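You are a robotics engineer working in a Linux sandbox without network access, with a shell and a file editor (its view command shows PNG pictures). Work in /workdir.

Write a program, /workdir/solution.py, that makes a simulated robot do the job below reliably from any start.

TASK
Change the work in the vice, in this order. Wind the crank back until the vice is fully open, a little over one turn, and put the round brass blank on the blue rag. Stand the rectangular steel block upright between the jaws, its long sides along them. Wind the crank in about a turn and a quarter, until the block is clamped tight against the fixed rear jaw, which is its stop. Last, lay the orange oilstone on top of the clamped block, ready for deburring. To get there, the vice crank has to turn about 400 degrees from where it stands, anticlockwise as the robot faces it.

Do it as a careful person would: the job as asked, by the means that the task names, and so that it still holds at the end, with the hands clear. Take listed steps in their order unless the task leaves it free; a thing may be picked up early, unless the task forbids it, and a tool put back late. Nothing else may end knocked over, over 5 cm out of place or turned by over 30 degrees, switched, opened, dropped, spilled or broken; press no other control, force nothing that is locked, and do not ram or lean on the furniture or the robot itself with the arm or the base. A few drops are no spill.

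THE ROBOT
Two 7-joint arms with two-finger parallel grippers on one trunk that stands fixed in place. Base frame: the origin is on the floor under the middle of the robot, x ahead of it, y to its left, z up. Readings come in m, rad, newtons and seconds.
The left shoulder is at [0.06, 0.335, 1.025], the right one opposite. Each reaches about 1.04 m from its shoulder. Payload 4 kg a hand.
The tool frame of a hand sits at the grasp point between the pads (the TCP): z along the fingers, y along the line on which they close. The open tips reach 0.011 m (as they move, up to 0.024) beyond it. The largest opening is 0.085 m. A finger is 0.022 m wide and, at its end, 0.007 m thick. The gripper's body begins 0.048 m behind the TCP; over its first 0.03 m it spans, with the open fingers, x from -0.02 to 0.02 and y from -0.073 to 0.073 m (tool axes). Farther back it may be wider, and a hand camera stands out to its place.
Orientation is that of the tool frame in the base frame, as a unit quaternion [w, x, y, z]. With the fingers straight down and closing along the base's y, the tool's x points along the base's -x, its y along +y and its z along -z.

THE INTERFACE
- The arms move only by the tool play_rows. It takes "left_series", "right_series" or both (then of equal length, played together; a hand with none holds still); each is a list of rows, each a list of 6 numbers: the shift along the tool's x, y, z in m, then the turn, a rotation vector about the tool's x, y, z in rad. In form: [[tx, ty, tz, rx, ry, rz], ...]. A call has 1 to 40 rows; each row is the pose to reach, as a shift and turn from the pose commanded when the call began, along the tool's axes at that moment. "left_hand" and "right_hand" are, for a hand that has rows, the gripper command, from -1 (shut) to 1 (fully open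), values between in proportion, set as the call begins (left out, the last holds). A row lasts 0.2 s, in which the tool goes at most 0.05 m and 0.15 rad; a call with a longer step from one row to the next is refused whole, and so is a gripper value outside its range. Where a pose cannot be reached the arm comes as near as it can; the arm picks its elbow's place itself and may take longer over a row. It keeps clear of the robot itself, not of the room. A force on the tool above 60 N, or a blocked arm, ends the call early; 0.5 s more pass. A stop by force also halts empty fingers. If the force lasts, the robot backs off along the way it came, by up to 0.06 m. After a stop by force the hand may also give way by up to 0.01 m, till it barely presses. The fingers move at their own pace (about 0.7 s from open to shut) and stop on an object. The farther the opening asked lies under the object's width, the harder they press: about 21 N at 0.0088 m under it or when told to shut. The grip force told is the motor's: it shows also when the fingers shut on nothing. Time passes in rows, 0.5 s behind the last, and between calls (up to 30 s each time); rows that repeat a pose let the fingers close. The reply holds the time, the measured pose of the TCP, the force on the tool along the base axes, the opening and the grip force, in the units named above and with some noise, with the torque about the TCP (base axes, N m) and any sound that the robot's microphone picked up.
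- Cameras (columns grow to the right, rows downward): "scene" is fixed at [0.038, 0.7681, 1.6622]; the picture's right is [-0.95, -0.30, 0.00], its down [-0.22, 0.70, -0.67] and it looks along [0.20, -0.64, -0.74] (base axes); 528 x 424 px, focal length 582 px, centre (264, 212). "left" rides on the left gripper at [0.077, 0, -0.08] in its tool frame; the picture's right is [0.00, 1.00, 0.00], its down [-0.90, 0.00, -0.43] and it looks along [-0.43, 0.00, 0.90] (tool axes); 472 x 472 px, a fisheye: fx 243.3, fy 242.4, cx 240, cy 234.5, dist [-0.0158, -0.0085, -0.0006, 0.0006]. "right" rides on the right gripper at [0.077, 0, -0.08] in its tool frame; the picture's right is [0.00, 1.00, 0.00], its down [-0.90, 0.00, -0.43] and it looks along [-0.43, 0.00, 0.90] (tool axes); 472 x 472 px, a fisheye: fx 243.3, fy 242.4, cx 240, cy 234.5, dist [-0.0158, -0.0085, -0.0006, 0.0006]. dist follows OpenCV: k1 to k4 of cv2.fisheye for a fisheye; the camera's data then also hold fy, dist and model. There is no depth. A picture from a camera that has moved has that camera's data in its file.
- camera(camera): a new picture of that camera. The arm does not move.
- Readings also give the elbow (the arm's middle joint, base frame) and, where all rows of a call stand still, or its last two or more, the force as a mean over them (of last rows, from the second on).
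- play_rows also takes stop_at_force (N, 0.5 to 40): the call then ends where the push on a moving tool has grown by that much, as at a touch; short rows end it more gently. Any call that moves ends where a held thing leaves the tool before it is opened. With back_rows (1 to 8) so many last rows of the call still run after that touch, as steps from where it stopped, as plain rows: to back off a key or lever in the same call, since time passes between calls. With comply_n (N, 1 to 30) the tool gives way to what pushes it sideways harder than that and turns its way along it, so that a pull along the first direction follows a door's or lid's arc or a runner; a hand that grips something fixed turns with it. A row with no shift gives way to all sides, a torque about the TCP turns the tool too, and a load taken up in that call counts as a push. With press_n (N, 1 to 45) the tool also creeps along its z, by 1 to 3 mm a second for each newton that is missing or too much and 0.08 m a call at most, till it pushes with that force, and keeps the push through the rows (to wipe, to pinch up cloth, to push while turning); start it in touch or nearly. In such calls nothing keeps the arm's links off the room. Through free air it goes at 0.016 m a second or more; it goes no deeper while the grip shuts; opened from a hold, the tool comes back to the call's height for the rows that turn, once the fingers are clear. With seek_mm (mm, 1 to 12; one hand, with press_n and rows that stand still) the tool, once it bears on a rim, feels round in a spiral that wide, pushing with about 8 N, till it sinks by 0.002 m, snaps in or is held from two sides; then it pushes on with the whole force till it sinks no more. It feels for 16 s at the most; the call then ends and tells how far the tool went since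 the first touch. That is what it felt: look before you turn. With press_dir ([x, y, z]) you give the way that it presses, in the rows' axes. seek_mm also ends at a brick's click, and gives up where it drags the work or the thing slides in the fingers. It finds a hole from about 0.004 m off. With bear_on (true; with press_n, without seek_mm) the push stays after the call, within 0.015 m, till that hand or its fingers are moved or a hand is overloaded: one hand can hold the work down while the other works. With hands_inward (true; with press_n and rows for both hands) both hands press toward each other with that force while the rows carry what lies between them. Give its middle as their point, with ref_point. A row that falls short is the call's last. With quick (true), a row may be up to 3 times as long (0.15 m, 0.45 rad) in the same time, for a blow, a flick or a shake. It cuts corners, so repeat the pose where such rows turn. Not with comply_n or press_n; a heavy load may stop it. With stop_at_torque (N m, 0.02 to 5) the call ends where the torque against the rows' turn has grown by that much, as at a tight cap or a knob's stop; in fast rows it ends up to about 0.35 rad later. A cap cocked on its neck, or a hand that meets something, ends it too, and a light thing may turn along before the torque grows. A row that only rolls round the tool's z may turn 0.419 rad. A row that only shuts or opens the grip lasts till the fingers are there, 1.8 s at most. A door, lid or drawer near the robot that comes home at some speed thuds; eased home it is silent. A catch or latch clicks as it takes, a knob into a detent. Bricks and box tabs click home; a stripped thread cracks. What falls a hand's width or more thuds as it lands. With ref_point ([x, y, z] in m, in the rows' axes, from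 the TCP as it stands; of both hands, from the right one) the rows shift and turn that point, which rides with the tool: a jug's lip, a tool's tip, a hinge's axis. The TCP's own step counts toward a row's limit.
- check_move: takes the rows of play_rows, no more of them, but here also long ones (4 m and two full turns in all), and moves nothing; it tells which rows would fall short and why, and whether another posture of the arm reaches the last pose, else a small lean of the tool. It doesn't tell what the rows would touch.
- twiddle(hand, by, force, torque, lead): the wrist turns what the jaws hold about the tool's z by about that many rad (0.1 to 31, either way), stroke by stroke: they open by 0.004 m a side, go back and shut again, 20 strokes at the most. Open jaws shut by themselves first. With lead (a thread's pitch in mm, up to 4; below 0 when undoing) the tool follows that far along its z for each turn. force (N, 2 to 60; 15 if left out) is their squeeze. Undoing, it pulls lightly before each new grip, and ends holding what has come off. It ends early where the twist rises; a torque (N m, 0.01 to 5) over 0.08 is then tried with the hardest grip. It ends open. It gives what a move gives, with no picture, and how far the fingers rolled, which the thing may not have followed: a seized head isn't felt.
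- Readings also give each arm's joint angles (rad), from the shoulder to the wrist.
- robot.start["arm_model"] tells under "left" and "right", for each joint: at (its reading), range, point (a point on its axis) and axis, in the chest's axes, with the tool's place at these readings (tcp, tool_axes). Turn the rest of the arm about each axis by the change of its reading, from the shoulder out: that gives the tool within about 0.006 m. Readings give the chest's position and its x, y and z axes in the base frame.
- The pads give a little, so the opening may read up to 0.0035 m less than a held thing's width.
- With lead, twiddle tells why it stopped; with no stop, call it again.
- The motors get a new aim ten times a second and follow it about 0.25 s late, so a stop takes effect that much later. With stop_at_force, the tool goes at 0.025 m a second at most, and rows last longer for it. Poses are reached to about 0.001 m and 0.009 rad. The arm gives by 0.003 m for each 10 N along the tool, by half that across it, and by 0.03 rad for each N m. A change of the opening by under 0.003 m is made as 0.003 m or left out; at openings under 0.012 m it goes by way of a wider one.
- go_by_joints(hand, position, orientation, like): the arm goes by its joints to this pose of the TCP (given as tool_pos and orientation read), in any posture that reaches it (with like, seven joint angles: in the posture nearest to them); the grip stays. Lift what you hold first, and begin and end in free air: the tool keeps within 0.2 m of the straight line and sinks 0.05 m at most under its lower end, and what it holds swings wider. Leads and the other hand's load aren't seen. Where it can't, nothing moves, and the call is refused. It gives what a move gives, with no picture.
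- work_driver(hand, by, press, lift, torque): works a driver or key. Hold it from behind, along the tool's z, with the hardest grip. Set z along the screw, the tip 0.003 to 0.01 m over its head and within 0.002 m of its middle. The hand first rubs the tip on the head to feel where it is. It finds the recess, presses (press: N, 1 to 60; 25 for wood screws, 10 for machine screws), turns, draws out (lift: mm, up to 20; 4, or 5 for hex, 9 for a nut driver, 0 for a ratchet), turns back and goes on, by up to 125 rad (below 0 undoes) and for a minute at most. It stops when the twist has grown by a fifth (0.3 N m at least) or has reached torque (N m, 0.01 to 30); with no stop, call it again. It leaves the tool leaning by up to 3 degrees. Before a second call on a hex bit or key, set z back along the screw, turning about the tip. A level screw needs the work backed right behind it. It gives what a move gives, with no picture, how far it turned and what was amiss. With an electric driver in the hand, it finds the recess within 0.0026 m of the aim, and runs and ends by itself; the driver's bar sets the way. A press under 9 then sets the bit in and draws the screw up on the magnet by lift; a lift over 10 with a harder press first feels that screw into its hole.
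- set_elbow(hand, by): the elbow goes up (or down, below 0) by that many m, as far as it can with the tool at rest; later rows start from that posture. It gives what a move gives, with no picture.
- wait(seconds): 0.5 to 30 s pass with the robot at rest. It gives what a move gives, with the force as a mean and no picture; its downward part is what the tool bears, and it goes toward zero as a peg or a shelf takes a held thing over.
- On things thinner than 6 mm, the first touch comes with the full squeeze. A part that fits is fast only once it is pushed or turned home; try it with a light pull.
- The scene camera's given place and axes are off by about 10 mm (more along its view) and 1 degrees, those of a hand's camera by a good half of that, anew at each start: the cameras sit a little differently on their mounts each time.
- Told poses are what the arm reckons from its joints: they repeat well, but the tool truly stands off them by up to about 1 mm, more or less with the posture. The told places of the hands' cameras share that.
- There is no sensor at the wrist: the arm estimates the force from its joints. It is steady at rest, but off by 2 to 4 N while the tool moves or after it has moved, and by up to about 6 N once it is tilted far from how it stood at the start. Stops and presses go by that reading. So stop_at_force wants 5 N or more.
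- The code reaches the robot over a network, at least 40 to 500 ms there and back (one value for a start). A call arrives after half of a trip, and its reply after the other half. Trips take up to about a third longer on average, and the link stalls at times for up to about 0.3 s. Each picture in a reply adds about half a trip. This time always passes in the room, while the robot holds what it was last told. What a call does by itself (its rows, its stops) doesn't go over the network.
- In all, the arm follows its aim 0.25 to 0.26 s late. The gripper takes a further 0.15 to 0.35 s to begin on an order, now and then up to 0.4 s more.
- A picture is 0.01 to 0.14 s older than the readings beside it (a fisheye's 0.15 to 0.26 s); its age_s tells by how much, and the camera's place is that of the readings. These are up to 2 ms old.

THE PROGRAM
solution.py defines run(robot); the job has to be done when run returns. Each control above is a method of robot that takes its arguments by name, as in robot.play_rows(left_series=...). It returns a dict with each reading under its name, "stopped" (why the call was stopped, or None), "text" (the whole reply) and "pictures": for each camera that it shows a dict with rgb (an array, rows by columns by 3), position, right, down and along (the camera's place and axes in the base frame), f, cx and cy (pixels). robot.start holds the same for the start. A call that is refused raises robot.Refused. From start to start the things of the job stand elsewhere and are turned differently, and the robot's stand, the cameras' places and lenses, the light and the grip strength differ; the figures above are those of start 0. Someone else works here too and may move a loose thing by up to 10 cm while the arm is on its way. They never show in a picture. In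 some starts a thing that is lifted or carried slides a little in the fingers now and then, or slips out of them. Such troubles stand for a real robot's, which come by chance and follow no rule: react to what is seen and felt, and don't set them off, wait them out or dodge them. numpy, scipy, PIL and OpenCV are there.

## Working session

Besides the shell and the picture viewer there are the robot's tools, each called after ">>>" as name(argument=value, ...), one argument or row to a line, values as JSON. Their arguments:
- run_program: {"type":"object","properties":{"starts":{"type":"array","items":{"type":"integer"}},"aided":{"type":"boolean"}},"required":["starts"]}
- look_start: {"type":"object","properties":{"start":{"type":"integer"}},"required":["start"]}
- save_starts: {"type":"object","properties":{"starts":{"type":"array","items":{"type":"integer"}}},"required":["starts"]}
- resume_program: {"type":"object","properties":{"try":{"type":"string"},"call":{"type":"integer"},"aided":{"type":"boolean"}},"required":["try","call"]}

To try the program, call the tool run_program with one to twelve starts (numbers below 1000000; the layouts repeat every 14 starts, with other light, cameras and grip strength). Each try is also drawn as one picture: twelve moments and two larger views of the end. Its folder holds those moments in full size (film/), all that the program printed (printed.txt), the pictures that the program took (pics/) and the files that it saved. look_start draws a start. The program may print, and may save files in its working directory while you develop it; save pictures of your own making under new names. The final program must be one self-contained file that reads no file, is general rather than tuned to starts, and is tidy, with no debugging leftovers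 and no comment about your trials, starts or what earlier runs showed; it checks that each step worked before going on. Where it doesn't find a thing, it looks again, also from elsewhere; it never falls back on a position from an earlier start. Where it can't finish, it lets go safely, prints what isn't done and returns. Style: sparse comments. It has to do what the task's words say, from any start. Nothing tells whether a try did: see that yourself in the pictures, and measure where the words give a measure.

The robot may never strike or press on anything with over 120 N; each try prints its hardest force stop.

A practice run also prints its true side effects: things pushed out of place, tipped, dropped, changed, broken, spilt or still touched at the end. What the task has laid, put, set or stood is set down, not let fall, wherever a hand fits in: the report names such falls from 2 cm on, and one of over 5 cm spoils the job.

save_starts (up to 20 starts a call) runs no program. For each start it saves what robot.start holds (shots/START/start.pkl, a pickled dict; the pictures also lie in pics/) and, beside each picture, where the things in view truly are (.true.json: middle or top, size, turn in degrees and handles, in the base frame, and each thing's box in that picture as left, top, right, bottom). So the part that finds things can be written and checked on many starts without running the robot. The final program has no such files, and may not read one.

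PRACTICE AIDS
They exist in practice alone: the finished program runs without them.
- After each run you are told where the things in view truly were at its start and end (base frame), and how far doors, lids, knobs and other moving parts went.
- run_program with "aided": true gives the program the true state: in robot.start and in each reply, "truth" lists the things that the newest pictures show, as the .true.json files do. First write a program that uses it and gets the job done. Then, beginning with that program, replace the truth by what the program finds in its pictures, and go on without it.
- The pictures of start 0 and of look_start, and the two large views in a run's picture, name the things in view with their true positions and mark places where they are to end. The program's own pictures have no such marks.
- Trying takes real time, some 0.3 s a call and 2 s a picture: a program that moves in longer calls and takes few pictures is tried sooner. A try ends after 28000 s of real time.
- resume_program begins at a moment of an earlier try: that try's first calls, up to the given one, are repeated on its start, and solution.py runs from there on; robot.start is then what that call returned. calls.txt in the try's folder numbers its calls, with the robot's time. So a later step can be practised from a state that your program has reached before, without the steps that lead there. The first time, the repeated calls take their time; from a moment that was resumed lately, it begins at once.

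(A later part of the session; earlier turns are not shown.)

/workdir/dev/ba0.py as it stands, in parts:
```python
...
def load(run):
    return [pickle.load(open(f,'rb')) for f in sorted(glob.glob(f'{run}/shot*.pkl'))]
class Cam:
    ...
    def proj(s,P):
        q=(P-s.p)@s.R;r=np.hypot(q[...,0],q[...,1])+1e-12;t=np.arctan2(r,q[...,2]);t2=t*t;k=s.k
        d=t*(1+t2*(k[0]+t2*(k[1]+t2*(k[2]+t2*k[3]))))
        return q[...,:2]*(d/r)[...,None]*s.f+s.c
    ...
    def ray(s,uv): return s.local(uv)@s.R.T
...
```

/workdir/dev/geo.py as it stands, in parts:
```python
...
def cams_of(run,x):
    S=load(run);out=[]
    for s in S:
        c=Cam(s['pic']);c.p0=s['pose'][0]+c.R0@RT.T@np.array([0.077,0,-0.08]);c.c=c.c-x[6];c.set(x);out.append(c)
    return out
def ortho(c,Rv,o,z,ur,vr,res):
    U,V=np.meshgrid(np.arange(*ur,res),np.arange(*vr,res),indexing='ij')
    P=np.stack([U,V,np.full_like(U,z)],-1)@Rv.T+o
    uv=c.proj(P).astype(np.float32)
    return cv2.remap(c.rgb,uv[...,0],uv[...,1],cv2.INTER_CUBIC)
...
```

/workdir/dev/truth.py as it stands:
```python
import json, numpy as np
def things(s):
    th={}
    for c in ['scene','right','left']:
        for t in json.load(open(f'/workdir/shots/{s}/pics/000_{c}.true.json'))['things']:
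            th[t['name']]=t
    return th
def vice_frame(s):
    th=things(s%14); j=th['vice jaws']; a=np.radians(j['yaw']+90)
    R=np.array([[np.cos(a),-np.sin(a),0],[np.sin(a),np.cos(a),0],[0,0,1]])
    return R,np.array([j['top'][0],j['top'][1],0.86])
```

View /workdir/dev/s.png

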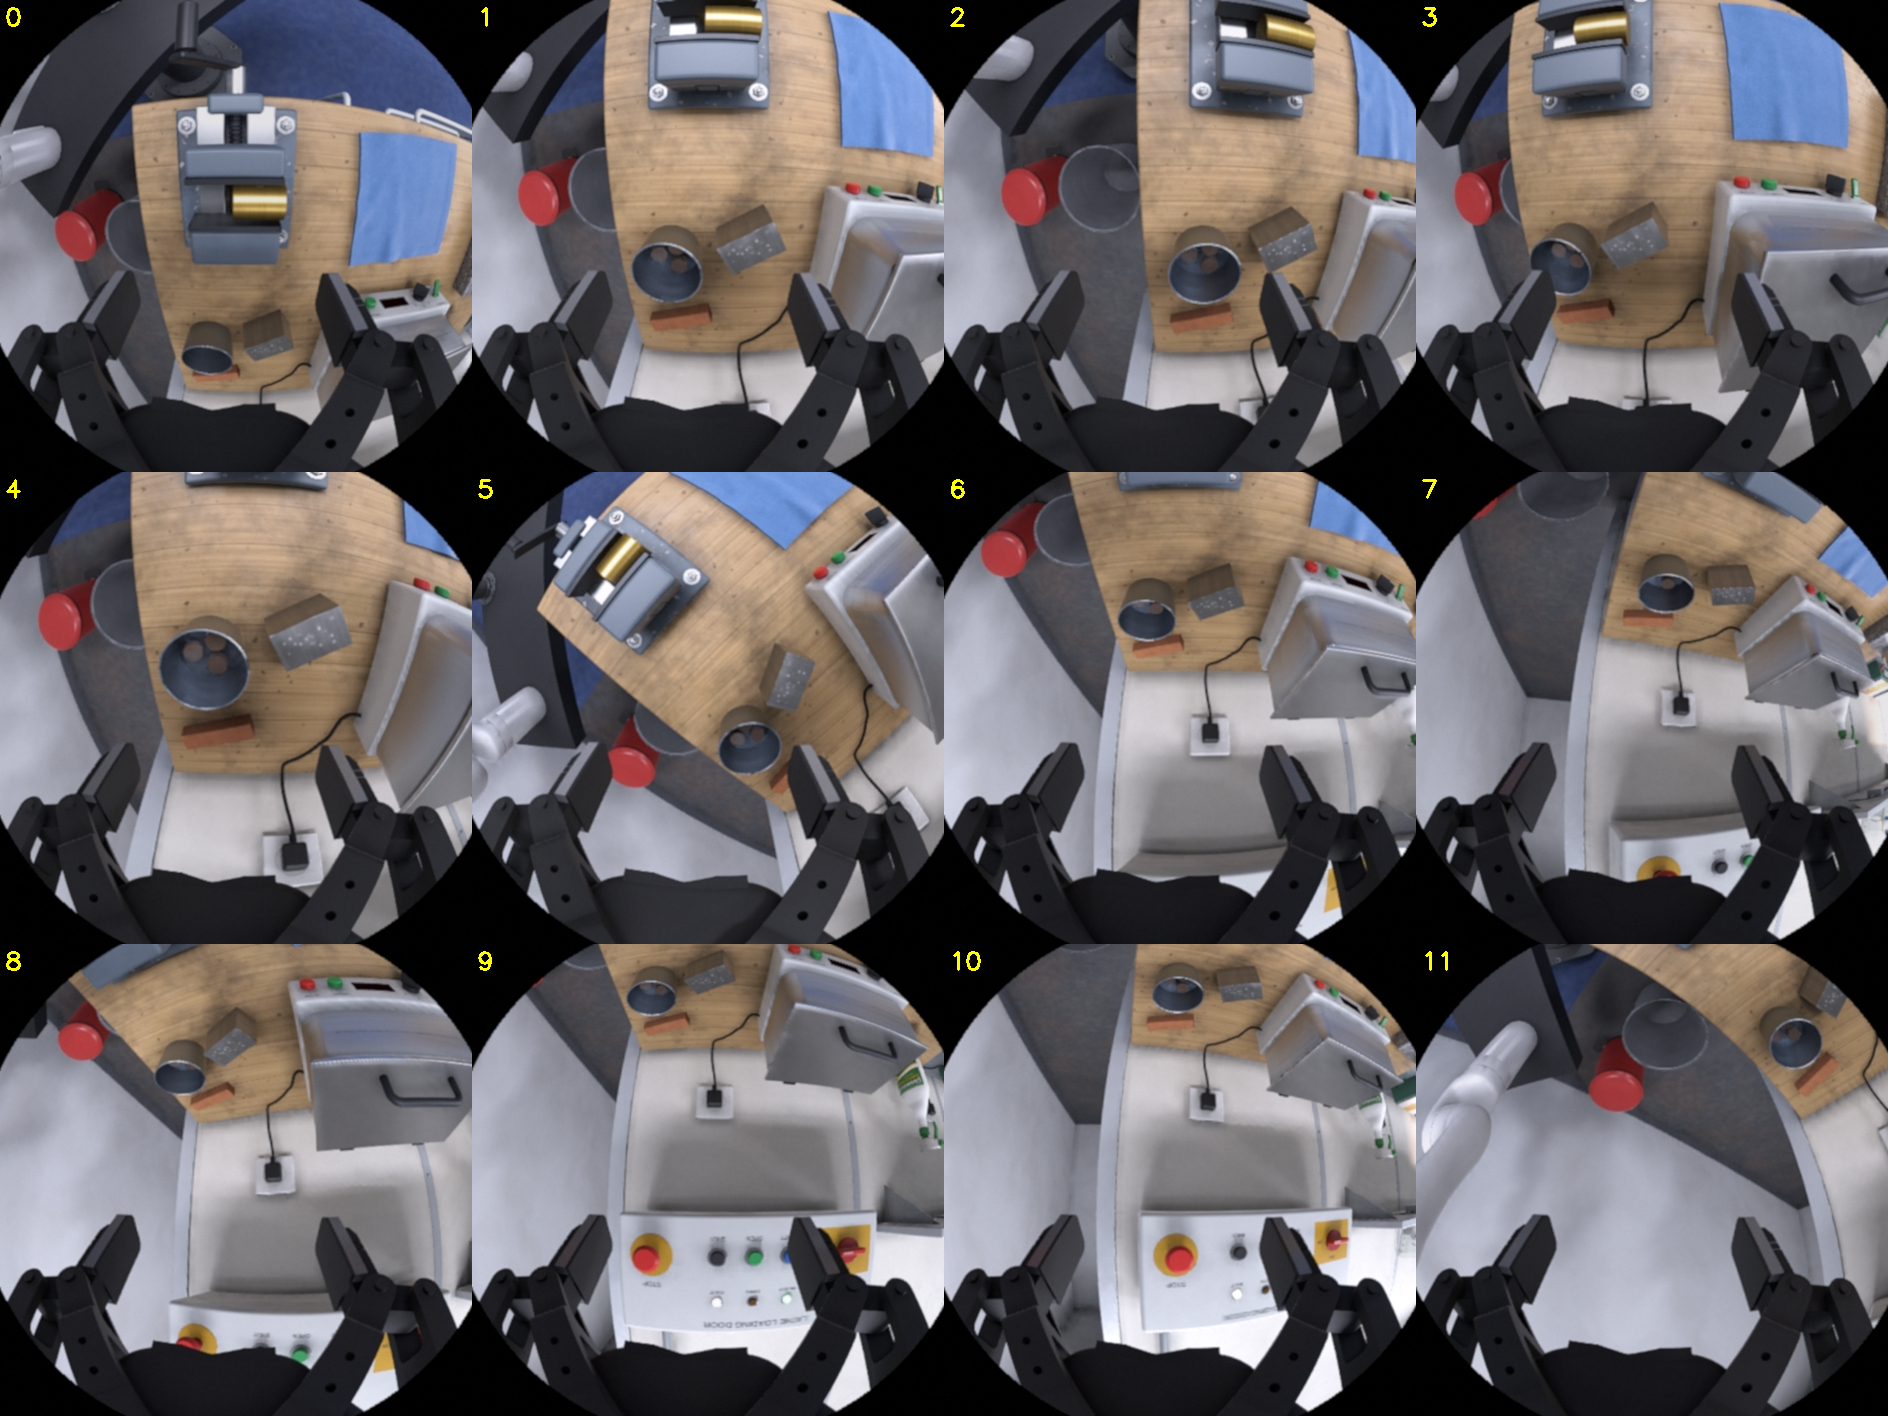

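```bash
cd /workdir/dev && cat > tri.py <<'EOF'
from geo import *
cams=cams_of('../runs/006_start3',np.load('../runs/006_start3/fix1.npy'));Rv,o=vice_frame(3)
T=[0,2,3,4,5,6,8,9,10,11,12,13]
def tri(name,*obs):
    A=np.zeros((3,3));b=np.zeros(3)
    for x,y in obs:
        t=(y//472)*4+x//472;c=cams[T[t]];d=c.ray([x%472,y%472]);M=np.eye(3)-np.outer(d,d);A+=M;b+=M@c.p
    P=np.linalg.solve(A,b);print(name,np.round(Rv.T@(P-o),3),[np.round(cams[T[(y//472)*4+x//472]].proj(P)-[x%472,y%472],0).tolist() for x,y in obs])
tri('box front bottom right',(622,1212),(1141,1210),(171,1302),(1610,822))
tri('box front top right',(626,1326),(1144,1330))
tri('box front bottom left',(877,1213),(1351,1208))
tri('estop',(646,1258),(1180,1258))
tri('bench back right',(640,1046),(1133,1044),(174,766),(1154,348))
tri('bench front right',(131,106),(537,607))
tri('lid front right',(1741,251),(1152,645)) if 0 else None
tri('lid back right',(316,1149),(766,1079),(1271,717),(1267,1089))
tri('lid front right',(1741,251),(310,1060),(1283,661),(777,1008))
tri('base front right',(1717,181),(826,186),(1345,192),(392,579),(289,981))
tri('plug',(714,1098),(1208,1100),(273,1170),(1210,733))
cams=cams_of('../runs/002_start4',np.load('../runs/002_start4/fix1.npy'));Rv,o=np.eye(3),np.zeros(3)
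def tri2(name,*obs):
    A=np.zeros((3,3));b=np.zeros(3)
    for k,x,y in obs:
        c=cams[k];d=c.ray([x*472/400,y*472/400]);M=np.eye(3)-np.outer(d,d);A+=M;b+=M@c.p
    print(name,np.round(np.linalg.solve(A,b),3))
tri2('pole foot',(1,246,18),(11,257,22),(8,352,235),(9,346,187),(10,362,112),(15,20,107))
tri2('platform front right',(1,81,83),(11,61,97),(10,160,30),(8,281,47))
EOF
python3 tri.py
cat > sweep.py <<'EOF'
from geo import *
import time
cams=cams_of('../runs/006_start3',np.load('../runs/006_start3/fix1.npy'));Rv,o=vice_frame(3)
def mask():
    m=np.zeros((472,472),np.uint8);cv2.circle(m,(240,235),245,255,-1)
    cv2.fillPoly(m,[np.array([[0,310],[80,310],[115,255],[175,255],[180,330],[150,370],[330,370],[300,330],[305,255],[365,255],[400,310],[472,310],[472,472],[0,472]])],0)
    return m
M=mask()
use=[cams[k] for k in [1,2,3,4,5]]
res=0.002;ur=(-0.05,0.5);vr=(-0.2,0.35)
U,V=np.meshgrid(np.arange(*ur,res),np.arange(*vr,res),indexing='ij')
t0=time.time()
zs=np.arange(-0.004,0.22,0.004);C=[]
imgs=[cv2.GaussianBlur(np.log(c.rgb.astype(np.float32)+15),(0,0),0.7) for c in use]
for z in zs:
    P=np.stack([U,V,np.full_like(U,z)],-1)@Rv.T+o
    I=[];W=[]
    for c,im in zip(use,imgs):
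        uv=c.proj(P).astype(np.float32);a=cv2.remap(im,uv[...,0],uv[...,1],cv2.INTER_LINEAR);w=cv2.remap(M,uv[...,0],uv[...,1],cv2.INTER_NEAREST)>0
        a=a-cv2.GaussianBlur(a,(0,0),2.0);I.append(a);W.append(w)
    E=[cv2.blur((a*a).sum(-1),(5,5))+1e-4 for a in I]
    s=0;n=0
    for i in range(len(I)):
        for j in range(i):
            w=W[i]&W[j];s=s+w*2*cv2.blur((I[i]*I[j]).sum(-1),(5,5))/(E[i]+E[j]);n=n+w
    C.append(s/np.maximum(n,3))
C=np.array(C);print(time.time()-t0)
out=[]
for th in (0.5,0.65):
    ok=C>th
    top=np.where(ok.any(0),zs[len(zs)-1-np.argmax(ok[::-1],0)],np.nan)
    best=np.where(C.max(0)>th,zs[C.argmax(0)],np.nan)
    for h in (top,best):
        im=cv2.applyColorMap(np.uint8(np.clip(np.nan_to_num(h)/0.2*255,0,255)),cv2.COLORMAP_TURBO);im[np.isnan(h)]=255
        out.append(cv2.resize(im,None,fx=2,fy=2,interpolation=cv2.INTER_NEAREST))
out.append(cv2.resize(ortho(cams[2],Rv,o,0,ur,vr,res)[...,::-1],out[0].shape[1::-1]));out.append(cv2.resize(ortho(cams[4],Rv,o,0.06,ur,vr,res)[...,::-1],out[0].shape[1::-1]))
cv2.imwrite('s.png',np.vstack([np.hstack([out[0],out[1],out[4]]),np.hstack([out[2],out[3],out[5]])]))
EOF
python3 sweep.py
```

```text
box front bottom right [ 0.385 -0.093  0.407] [[-1.0, -3.0], [-5.0, 0.0], [2.0, -6.0], [6.0, 10.0]]
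box front top right [ 0.364 -0.086  0.607] [[0.0, -1.0], [0.0, 1.0]]
box front bottom left [0.369 0.358 0.415] [[-0.0, -1.0], [0.0, 1.0]]
estop [ 0.327 -0.034  0.473] [[0.0, -0.0], [0.0, 0.0]]
bench back right [ 0.482 -0.126  0.012] [[0.0, 2.0], [-1.0, -2.0], [-1.0, 1.0], [2.0, -1.0]]
bench front right [-0.105 -0.128  0.001] [[2.0, -0.0], [-1.0, 1.0]]
lid back right [0.38  0.152 0.171] [[1.0, 0.0], [-1.0, -1.0], [-0.0, 0.0], [0.0, 1.0]]
lid front right [0.212 0.138 0.155] [[-6.0, 17.0], [-14.0, 9.0], [19.0, -13.0], [0.0, -2.0]]
base front right [0.178 0.153 0.01 ] [[1.0, -0.0], [1.0, -0.0], [0.0, -1.0], [-1.0, 2.0], [-1.0, 1.0]]
plug [0.495 0.061 0.158] [[0.0, -1.0], [-0.0, 1.0], [-0.0, 1.0], [0.0, -1.0]]
pole foot [-0.028 -0.006  0.761]
platform front right [ 0.17  -0.442  0.76 ]
2.388111114501953
```

View /workdir/dev/s.png

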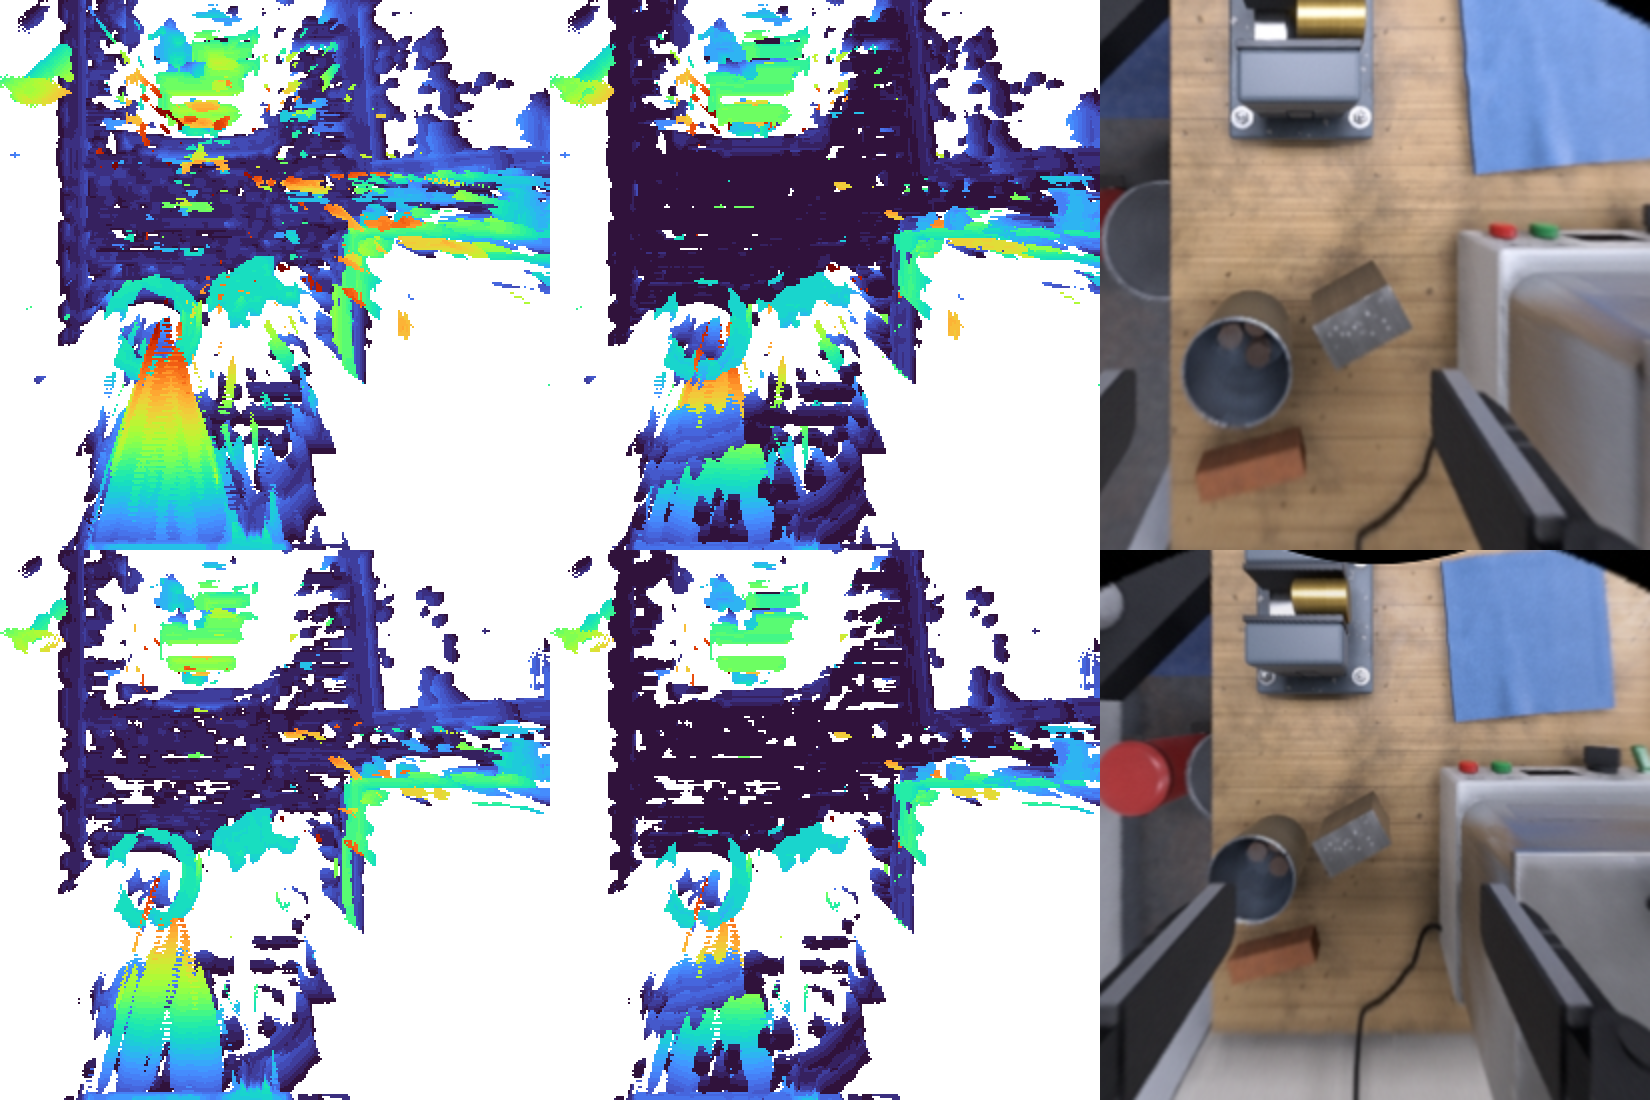

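```bash
mkdir -p /workdir/src && cd /workdir/src && cat > a_geometry.py <<'EOF'
"""Change the work in a vice: open it, swap the blank for the block, clamp it, lay the oilstone on.

Poses are 4 x 4 matrices in the base frame. The vice's own frame has its origin on the bench under
the middle of the open jaws, x along the screw away from the crank, y to the left and z up.
"""
from collections import namedtuple
from itertools import product

import cv2
import numpy as np
from scipy.spatial.transform import Rotation

HANDS = ("left", "right")

BLOCK = np.array([0.070, 0.040, 0.060])
STONE = np.array([0.100, 0.028, 0.024])
BLANK = np.array([0.040, 0.050, 0.040])
TIN = np.array([0.087, 0.087, 0.060])

BED = 0.045
JAW_TOP = 0.080
REAR_JAW = 0.023
PITCH = 0.005
CRANK_AXIS = 0.028
CRANK_RADIUS = 0.066
CRANK_GRIP = -0.174
CRANK_THICKNESS = 0.020
TURN_TO_OPEN = np.radians(400)
TURN_TO_CLAMP = np.radians(450)

# Boxes as (low corner, high corner) in the vice's frame.
BENCH = ((-0.105, -0.128, -0.800), (0.490, 0.700, 0.0))
FIXTURES = (
    ((0.160, 0.148, 0.0), (0.400, 0.392, 0.065)),      # cleaner: base and controls
    ((0.185, 0.150, 0.0), (0.400, 0.390, 0.175)),      # cleaner: tank
    ((0.200, 0.215, 0.0), (0.230, 0.325, 0.215)),      # cleaner: handle
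    ((-0.035, 0.460, 0.0), (0.200, 0.660, 0.380)),     # height gauge
    ((0.355, -0.095, 0.405), (0.500, 0.365, 0.620)),   # control panel over the bench
    ((0.325, -0.065, 0.445), (0.360, 0.345, 0.505)),   # its buttons
    ((0.485, -0.170, -0.800), (1.200, 1.200, 1.000)),  # the machine behind the bench
)


class Trouble(Exception):
    pass


def shift(x=0.0, y=0.0, z=0.0):
    pose = np.eye(4)
    pose[:3, 3] = x, y, z
    return pose


def turn(x=0.0, y=0.0, z=0.0):
    pose = np.eye(4)
    pose[:3, :3] = cv2.Rodrigues(np.array([x, y, z], float))[0]
    return pose


def nudge(six):
    return shift(*six[:3]) @ turn(*six[3:6])


def inv(pose):
    return np.linalg.inv(pose)


def apply(pose, points):
    return np.asarray(points) @ pose[:3, :3].T + pose[:3, 3]


def rotvec(matrix):
    return Rotation.from_matrix(matrix[:3, :3]).as_rotvec()


def heading(pose):
    return np.arctan2(pose[1, 0], pose[0, 0])


def wrap(angle, period=2 * np.pi):
    return (angle + period / 2) % period - period / 2


def unit(vectors):
    return vectors / (np.linalg.norm(vectors, axis=-1, keepdims=True) + 1e-12)


def apart(a, b):
    return np.linalg.norm(a[:3, 3] - b[:3, 3]), np.linalg.norm(rotvec(inv(a) @ b))


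def line(a, b, step=0.03, roll=0.11):
    """Evenly spaced poses from a (left out) to b."""
    distance, angle = apart(a, b)
    count = int(max(1, np.ceil(distance / step), np.ceil(angle / roll)))
    way, swing = b[:3, 3] - a[:3, 3], rotvec(inv(a) @ b)
    return [shift(*way * s) @ a @ turn(*swing * s) for s in np.arange(1, count + 1) / count]


DOWN = turn(y=np.pi)


class Solid(namedtuple("Solid", "pose size axis", defaults=(None,))):
    """A box, or a cylinder round its own axis of that number."""

    def at(self, pose):
        return self._replace(pose=pose)

    def distance(self, points):
        local = (points - self.pose[:3, 3]) @ self.pose[:3, :3]
        out = np.abs(local) - self.size / 2
        if self.axis is not None:
            a, b = (self.axis + 1) % 3, (self.axis + 2) % 3
            radial = np.hypot(local[..., a], local[..., b]) - self.size[a] / 2
            out = np.stack([radial, out[..., self.axis]], -1)
        return np.linalg.norm(np.maximum(out, 0), axis=-1) + np.minimum(out.max(-1), 0)

    def balls(self):
        """Points all over the solid, as balls without a radius."""
        points = np.array(list(product(*[np.linspace(-s, s, 5) / 2 for s in self.size])))
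        points = points[self.at(np.eye(4)).distance(points) < 0.003]
        return np.c_[points, np.zeros(len(points))]

    def height(self):
        up = np.abs(self.pose[2, :3])
        if self.axis is None:
            return up @ self.size
        along = min(up[self.axis], 1.0)
        return along * self.size[self.axis] + np.sqrt(1 - along ** 2) * self.size[self.axis - 1]


def box(frame, low, high, axis=None):
    low, high = np.array(low), np.array(high)
    return Solid(frame @ shift(*(low + high) / 2), high - low, axis)


def clearance(balls, solids):
    return np.min([solid.distance(balls[..., :3]) - balls[..., 3] for solid in solids], axis=(0, -1))


def placed(pose, balls):
    return np.c_[apply(pose, balls[:, :3]), balls[:, 3]]


def vice_solids(vice, travel):
    front = travel - REAR_JAW
    return [box(vice, (-0.091, -0.069, 0), (0.086, 0.069, 0.012)),
            box(vice, (-0.091, -0.040, 0), (0.072, 0.040, BED)),
            box(vice, (-0.104, -0.028, 0.005), (-0.082, 0.028, 0.054)),
            box(vice, (front - 0.034, -0.047, BED), (front, 0.047, JAW_TOP)),
            box(vice, (REAR_JAW, -0.047, BED), (0.070, 0.047, JAW_TOP))] + [
            box(vice @ shift(x, y), (-0.01, -0.01, 0), (0.01, 0.01, 0.026), 2)
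            for x, y in product((-0.071, 0.071), (-0.056, 0.056))]


def crank_solids(vice, angle):
    crank = vice @ shift(z=CRANK_AXIS) @ turn(x=angle)
    half = CRANK_THICKNESS / 2
    return [box(crank @ shift(z=CRANK_RADIUS), (-0.202, -half, -half), (-0.144, half, half), 0),
            box(crank, (-0.140, -0.009, -0.009), (-0.133, 0.009, CRANK_RADIUS + 0.009)),
            box(crank, (-0.133, -0.011, -0.011), (-0.104, 0.011, 0.011), 0)]


def fingertip(gap):
    """How far the tips reach beyond the TCP at this opening."""
    return np.sqrt(0.0572 ** 2 - (gap / 2 - 0.005) ** 2) - 0.032


def hand_balls(gap):
    """The gripper, its cameras and the wrist as balls (x, y, z, radius) in the tool frame."""
    half, tip = gap / 2, fingertip(gap)
    finger = [(x, half + 0.0035, tip - back, 0.0035)
              for x in (-0.0075, 0, 0.0075) for back in (0.0035, 0.012, 0.022)]
    for x in (-0.007, 0.007):
        finger += [(x, half + 0.007, tip - 0.033, 0.007), (x, half + 0.013, tip - 0.045, 0.009),
                   (x, half + 0.025, tip - 0.052, 0.007), (x, half / 2 + 0.042, tip / 2 - 0.064, 0.009),
                   (x, 0.058, -0.075, 0.010)]
    finger += [(0, 0.02, -0.068, 0.02), (0.06, 0.028, -0.15, 0.024)]
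    body = [(0, 0, -0.068, 0.02), (0, 0, -0.11, 0.04), (-0.046, 0, -0.097, 0.02), (-0.046, 0, -0.115, 0.02),
            (0.083, 0, -0.088, 0.024), (0.06, 0, -0.15, 0.024)]
    body += [(0, 0, -back, 0.048) for back in (0.16, 0.2, 0.24, 0.28, 0.31)]
    finger = np.array(finger)
    return np.vstack([finger, finger * (1, -1, 1, 1), body])


class Arm:
    def __init__(self, model, chest):
        self.zero = np.array(model["at"])
        self.points = apply(chest, model["point"])
        self.axes = unit(np.array(model["axis"]) @ chest[:3, :3].T)
        tool = shift(*model["tcp"])
        tool[:3, :3] = Rotation.from_matrix(np.array(model["tool_axes"]).T).as_matrix()
        self.tool = chest @ tool
        self.low, self.high = np.array(model["range"]).T + [[0.04], [-0.04]]
        self.low[3] += 0.2
        self.shoulder = self.points[1]
        chain = [self.shoulder, self.points[3], self.points[5], self.tool[:3, 3]]
        self.upper, self.fore, self.wrist = np.linalg.norm(np.diff(chain, axis=0), axis=1)

    def forward(self, q):
        """The tool's pose, and a point on each joint's axis with that axis."""
        rotation, offset = np.eye(3), np.zeros(3)
        points, axes = np.empty((7, 3)), np.empty((7, 3))
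        for i, angle in enumerate(q - self.zero):
            points[i], axes[i] = rotation @ self.points[i] + offset, rotation @ self.axes[i]
            rotation = rotation @ cv2.Rodrigues(self.axes[i] * angle)[0]
            offset = points[i] - rotation @ self.points[i]
        moved = shift(*offset)
        moved[:3, :3] = rotation
        return moved @ self.tool, points, axes

    def converge(self, q, goal, free=np.ones(7)):
        for _ in range(25):
            pose, points, axes = self.forward(q)
            error = np.r_[goal[:3, 3] - pose[:3, 3], rotvec(goal[:3, :3] @ pose[:3, :3].T)]
            if np.abs(error).max() < 3e-4:
                return q
            jacobian = np.vstack([np.cross(axes, pose[:3, 3] - points).T, axes.T]) * free
            change = jacobian.T @ np.linalg.solve(jacobian @ jacobian.T + 1e-5 * np.eye(6), error)
            q = q + change * min(1.0, 0.4 / np.abs(change).max())
        return None

    def allows(self, q):
        return q is not None and np.all(q > self.low) and np.all(q < self.high)

    def posture(self, goal):
        """The joint angles with the elbow straight up, or None."""
        x, y, z = goal[:3, 3] - self.wrist * goal[:3, 2] - self.shoulder
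        reach = np.linalg.norm([x, y, z])
        cosine = (reach ** 2 - self.upper ** 2 - self.fore ** 2) / (2 * self.upper * self.fore)
        if not -0.82 < cosine < 0.99:
            return None
        bend = np.arccos(cosine)
        lean = np.arctan2(np.hypot(x, y), z) - np.arcsin(self.fore * np.sin(bend) / reach)
        q = np.array([np.sign(self.axes[0, 2]) * np.arctan2(y, x), lean, 0, bend, 0, np.pi - lean - bend, 0])
        pose, _, axes = self.forward(q)
        q[6] = np.arctan2(np.cross(pose[:3, 0], goal[:3, 0]) @ axes[6], pose[:3, 0] @ goal[:3, 0])
        q = self.converge(q, goal, np.array([1, 1, 0, 1, 1, 1, 1]))
        if q is not None:
            q[6] = wrap(q[6])
        return q if self.allows(q) else None

    def track(self, q, poses):
        """The postures in which the arm would follow these poses, or None if it can't."""
        postures = []
        for pose in poses:
            q = self.converge(q, pose)
            if not self.allows(q):
                return None
            postures.append(q)
        return postures

    def link_balls(self, q):
        points = self.forward(q)[1]
        centres = np.vstack([np.linspace(points[5], points[3], 8), (points[3] + points[1]) / 2])
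        return np.c_[centres, np.full(len(centres), 0.05)]

    def balls(self, q, gap):
        return np.vstack([placed(self.forward(q)[0], hand_balls(gap)), self.link_balls(q)])
EOF
cat > /workdir/dev/t_kin.py <<'EOF'
import sys,time,pickle
exec(open('/workdir/src/a_geometry.py').read())
from truth import vice_frame
for s in [0,1,2,4,5,7,8,11,13]:
    st=pickle.load(open(f'/workdir/shots/{s}/start.pkl','rb'))
    chest=shift(*st['chest position'])
    Rv,o=vice_frame(s);V=shift(*o);V[:3,:3]=Rv
    for h in HANDS:
        a=Arm(st['arm_model'][h],chest);row=''
        t0=time.time()
        for tilt in range(-50,51,5):
            qs=[a.posture(V@shift(z=CRANK_AXIS)@turn(x=th)@shift(CRANK_GRIP,0,CRANK_RADIUS)@turn(x=np.radians(tilt)-th)@DOWN@shift(z=-0.007)) for th in np.arange(12)*np.pi/6]
            if any(q is None for q in qs): row+='  . '
            else:
                qs=np.array(qs);row+=' %3d'%(100*qs[:,1].min()) if np.ptp(qs[:,6])<3 else '  w '
        print('%2d %5s'%(s,h),row,'%.2f'%(time.time()-t0))
print('        ',''.join('%4d'%t for t in range(-50,51,5)))
EOF
cd ../dev; python3 t_kin.py
```

```text
 0  left   .   .   .   .   .   .   .   .   .   .   .   .   .   -1   5  12  19  26  34  41  48 0.10
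 0 right   .   .   .   .   .   .   71  64  58  52  46  41  36  32  29  26  .   .   .   .   .  0.17
 1  left   57  53  49  45  42  39  37  .   .   .   .   .   37  39  42  45  48  52  56  61  66 0.17
 1 right   .   .   .   69  63  56  50  43  37  31  26  20  15  11   7  .   .   .   .   .   .  0.16
 2  left   50  44  40  36  32  29  27  25  .   .   .   .   27  29  32  35  39  43  48  53  59 0.17
 2 right   .   .   .   71  64  58  51  45  39  33  28  23  18  14  10   7  .   .   .   .   .  0.17
 4  left   38  35  .   .   .   .   37  40  43  47  51  56  62  68  74  .   .   .   .   .   .  0.16
 4 right   65  59  53  47  41  36  31  26  21  17  13  10  .   .   .   .    9  12  16  21  w  0.17
 5  left   61  56  51  47  44  41  39  37  .   .   .   .   .   37  39  42  45  48  52  57  62 0.16
 5 right   .   .   .   .   73  67  60  54  47  41  36  30  26  21  17  15  12  .   .   .   .  0.17
 7  left   .   .   .   .   .   .   .   .   .   .   .   .   .   .   .   .   .   14  21  29  37 0.13
 7 right   .   .   .   .   .   .   .   .   .   .   70  64  59  54  50  47  45  .   w   .   44 0.12
 8  left   .   .   .   .   .   .   .   .   .   .   .   -6   0   4  11  17  24  30  37  44  51 0.12
 8 right   .   .   .   .   .   .   74  67  61  55  49  44  40  36  32  30  .   .   .   28  31 0.16
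11  left   .   25  .   .   .   28  30  34  38  43  48  54  60  66  73  .   .   .   .   .   .  0.17
11 right   46  39  32  25  17  10   3  .   .   .   .   .   .   .   .   .   .   .   .   .   .  0.10
13  left   70  65  60  56  52  48  44  41  39  37  .   .   .   .   37  38  41  44  47  51  55 0.16
13 right   .   .   .   .   .   .   .   .   69  62  56  50  45  41  37  34  32  w   w   w   w  0.14
          -50 -45 -40 -35 -30 -25 -20 -15 -10  -5   0   5  10  15  20  25  30  35  40  45  50
```

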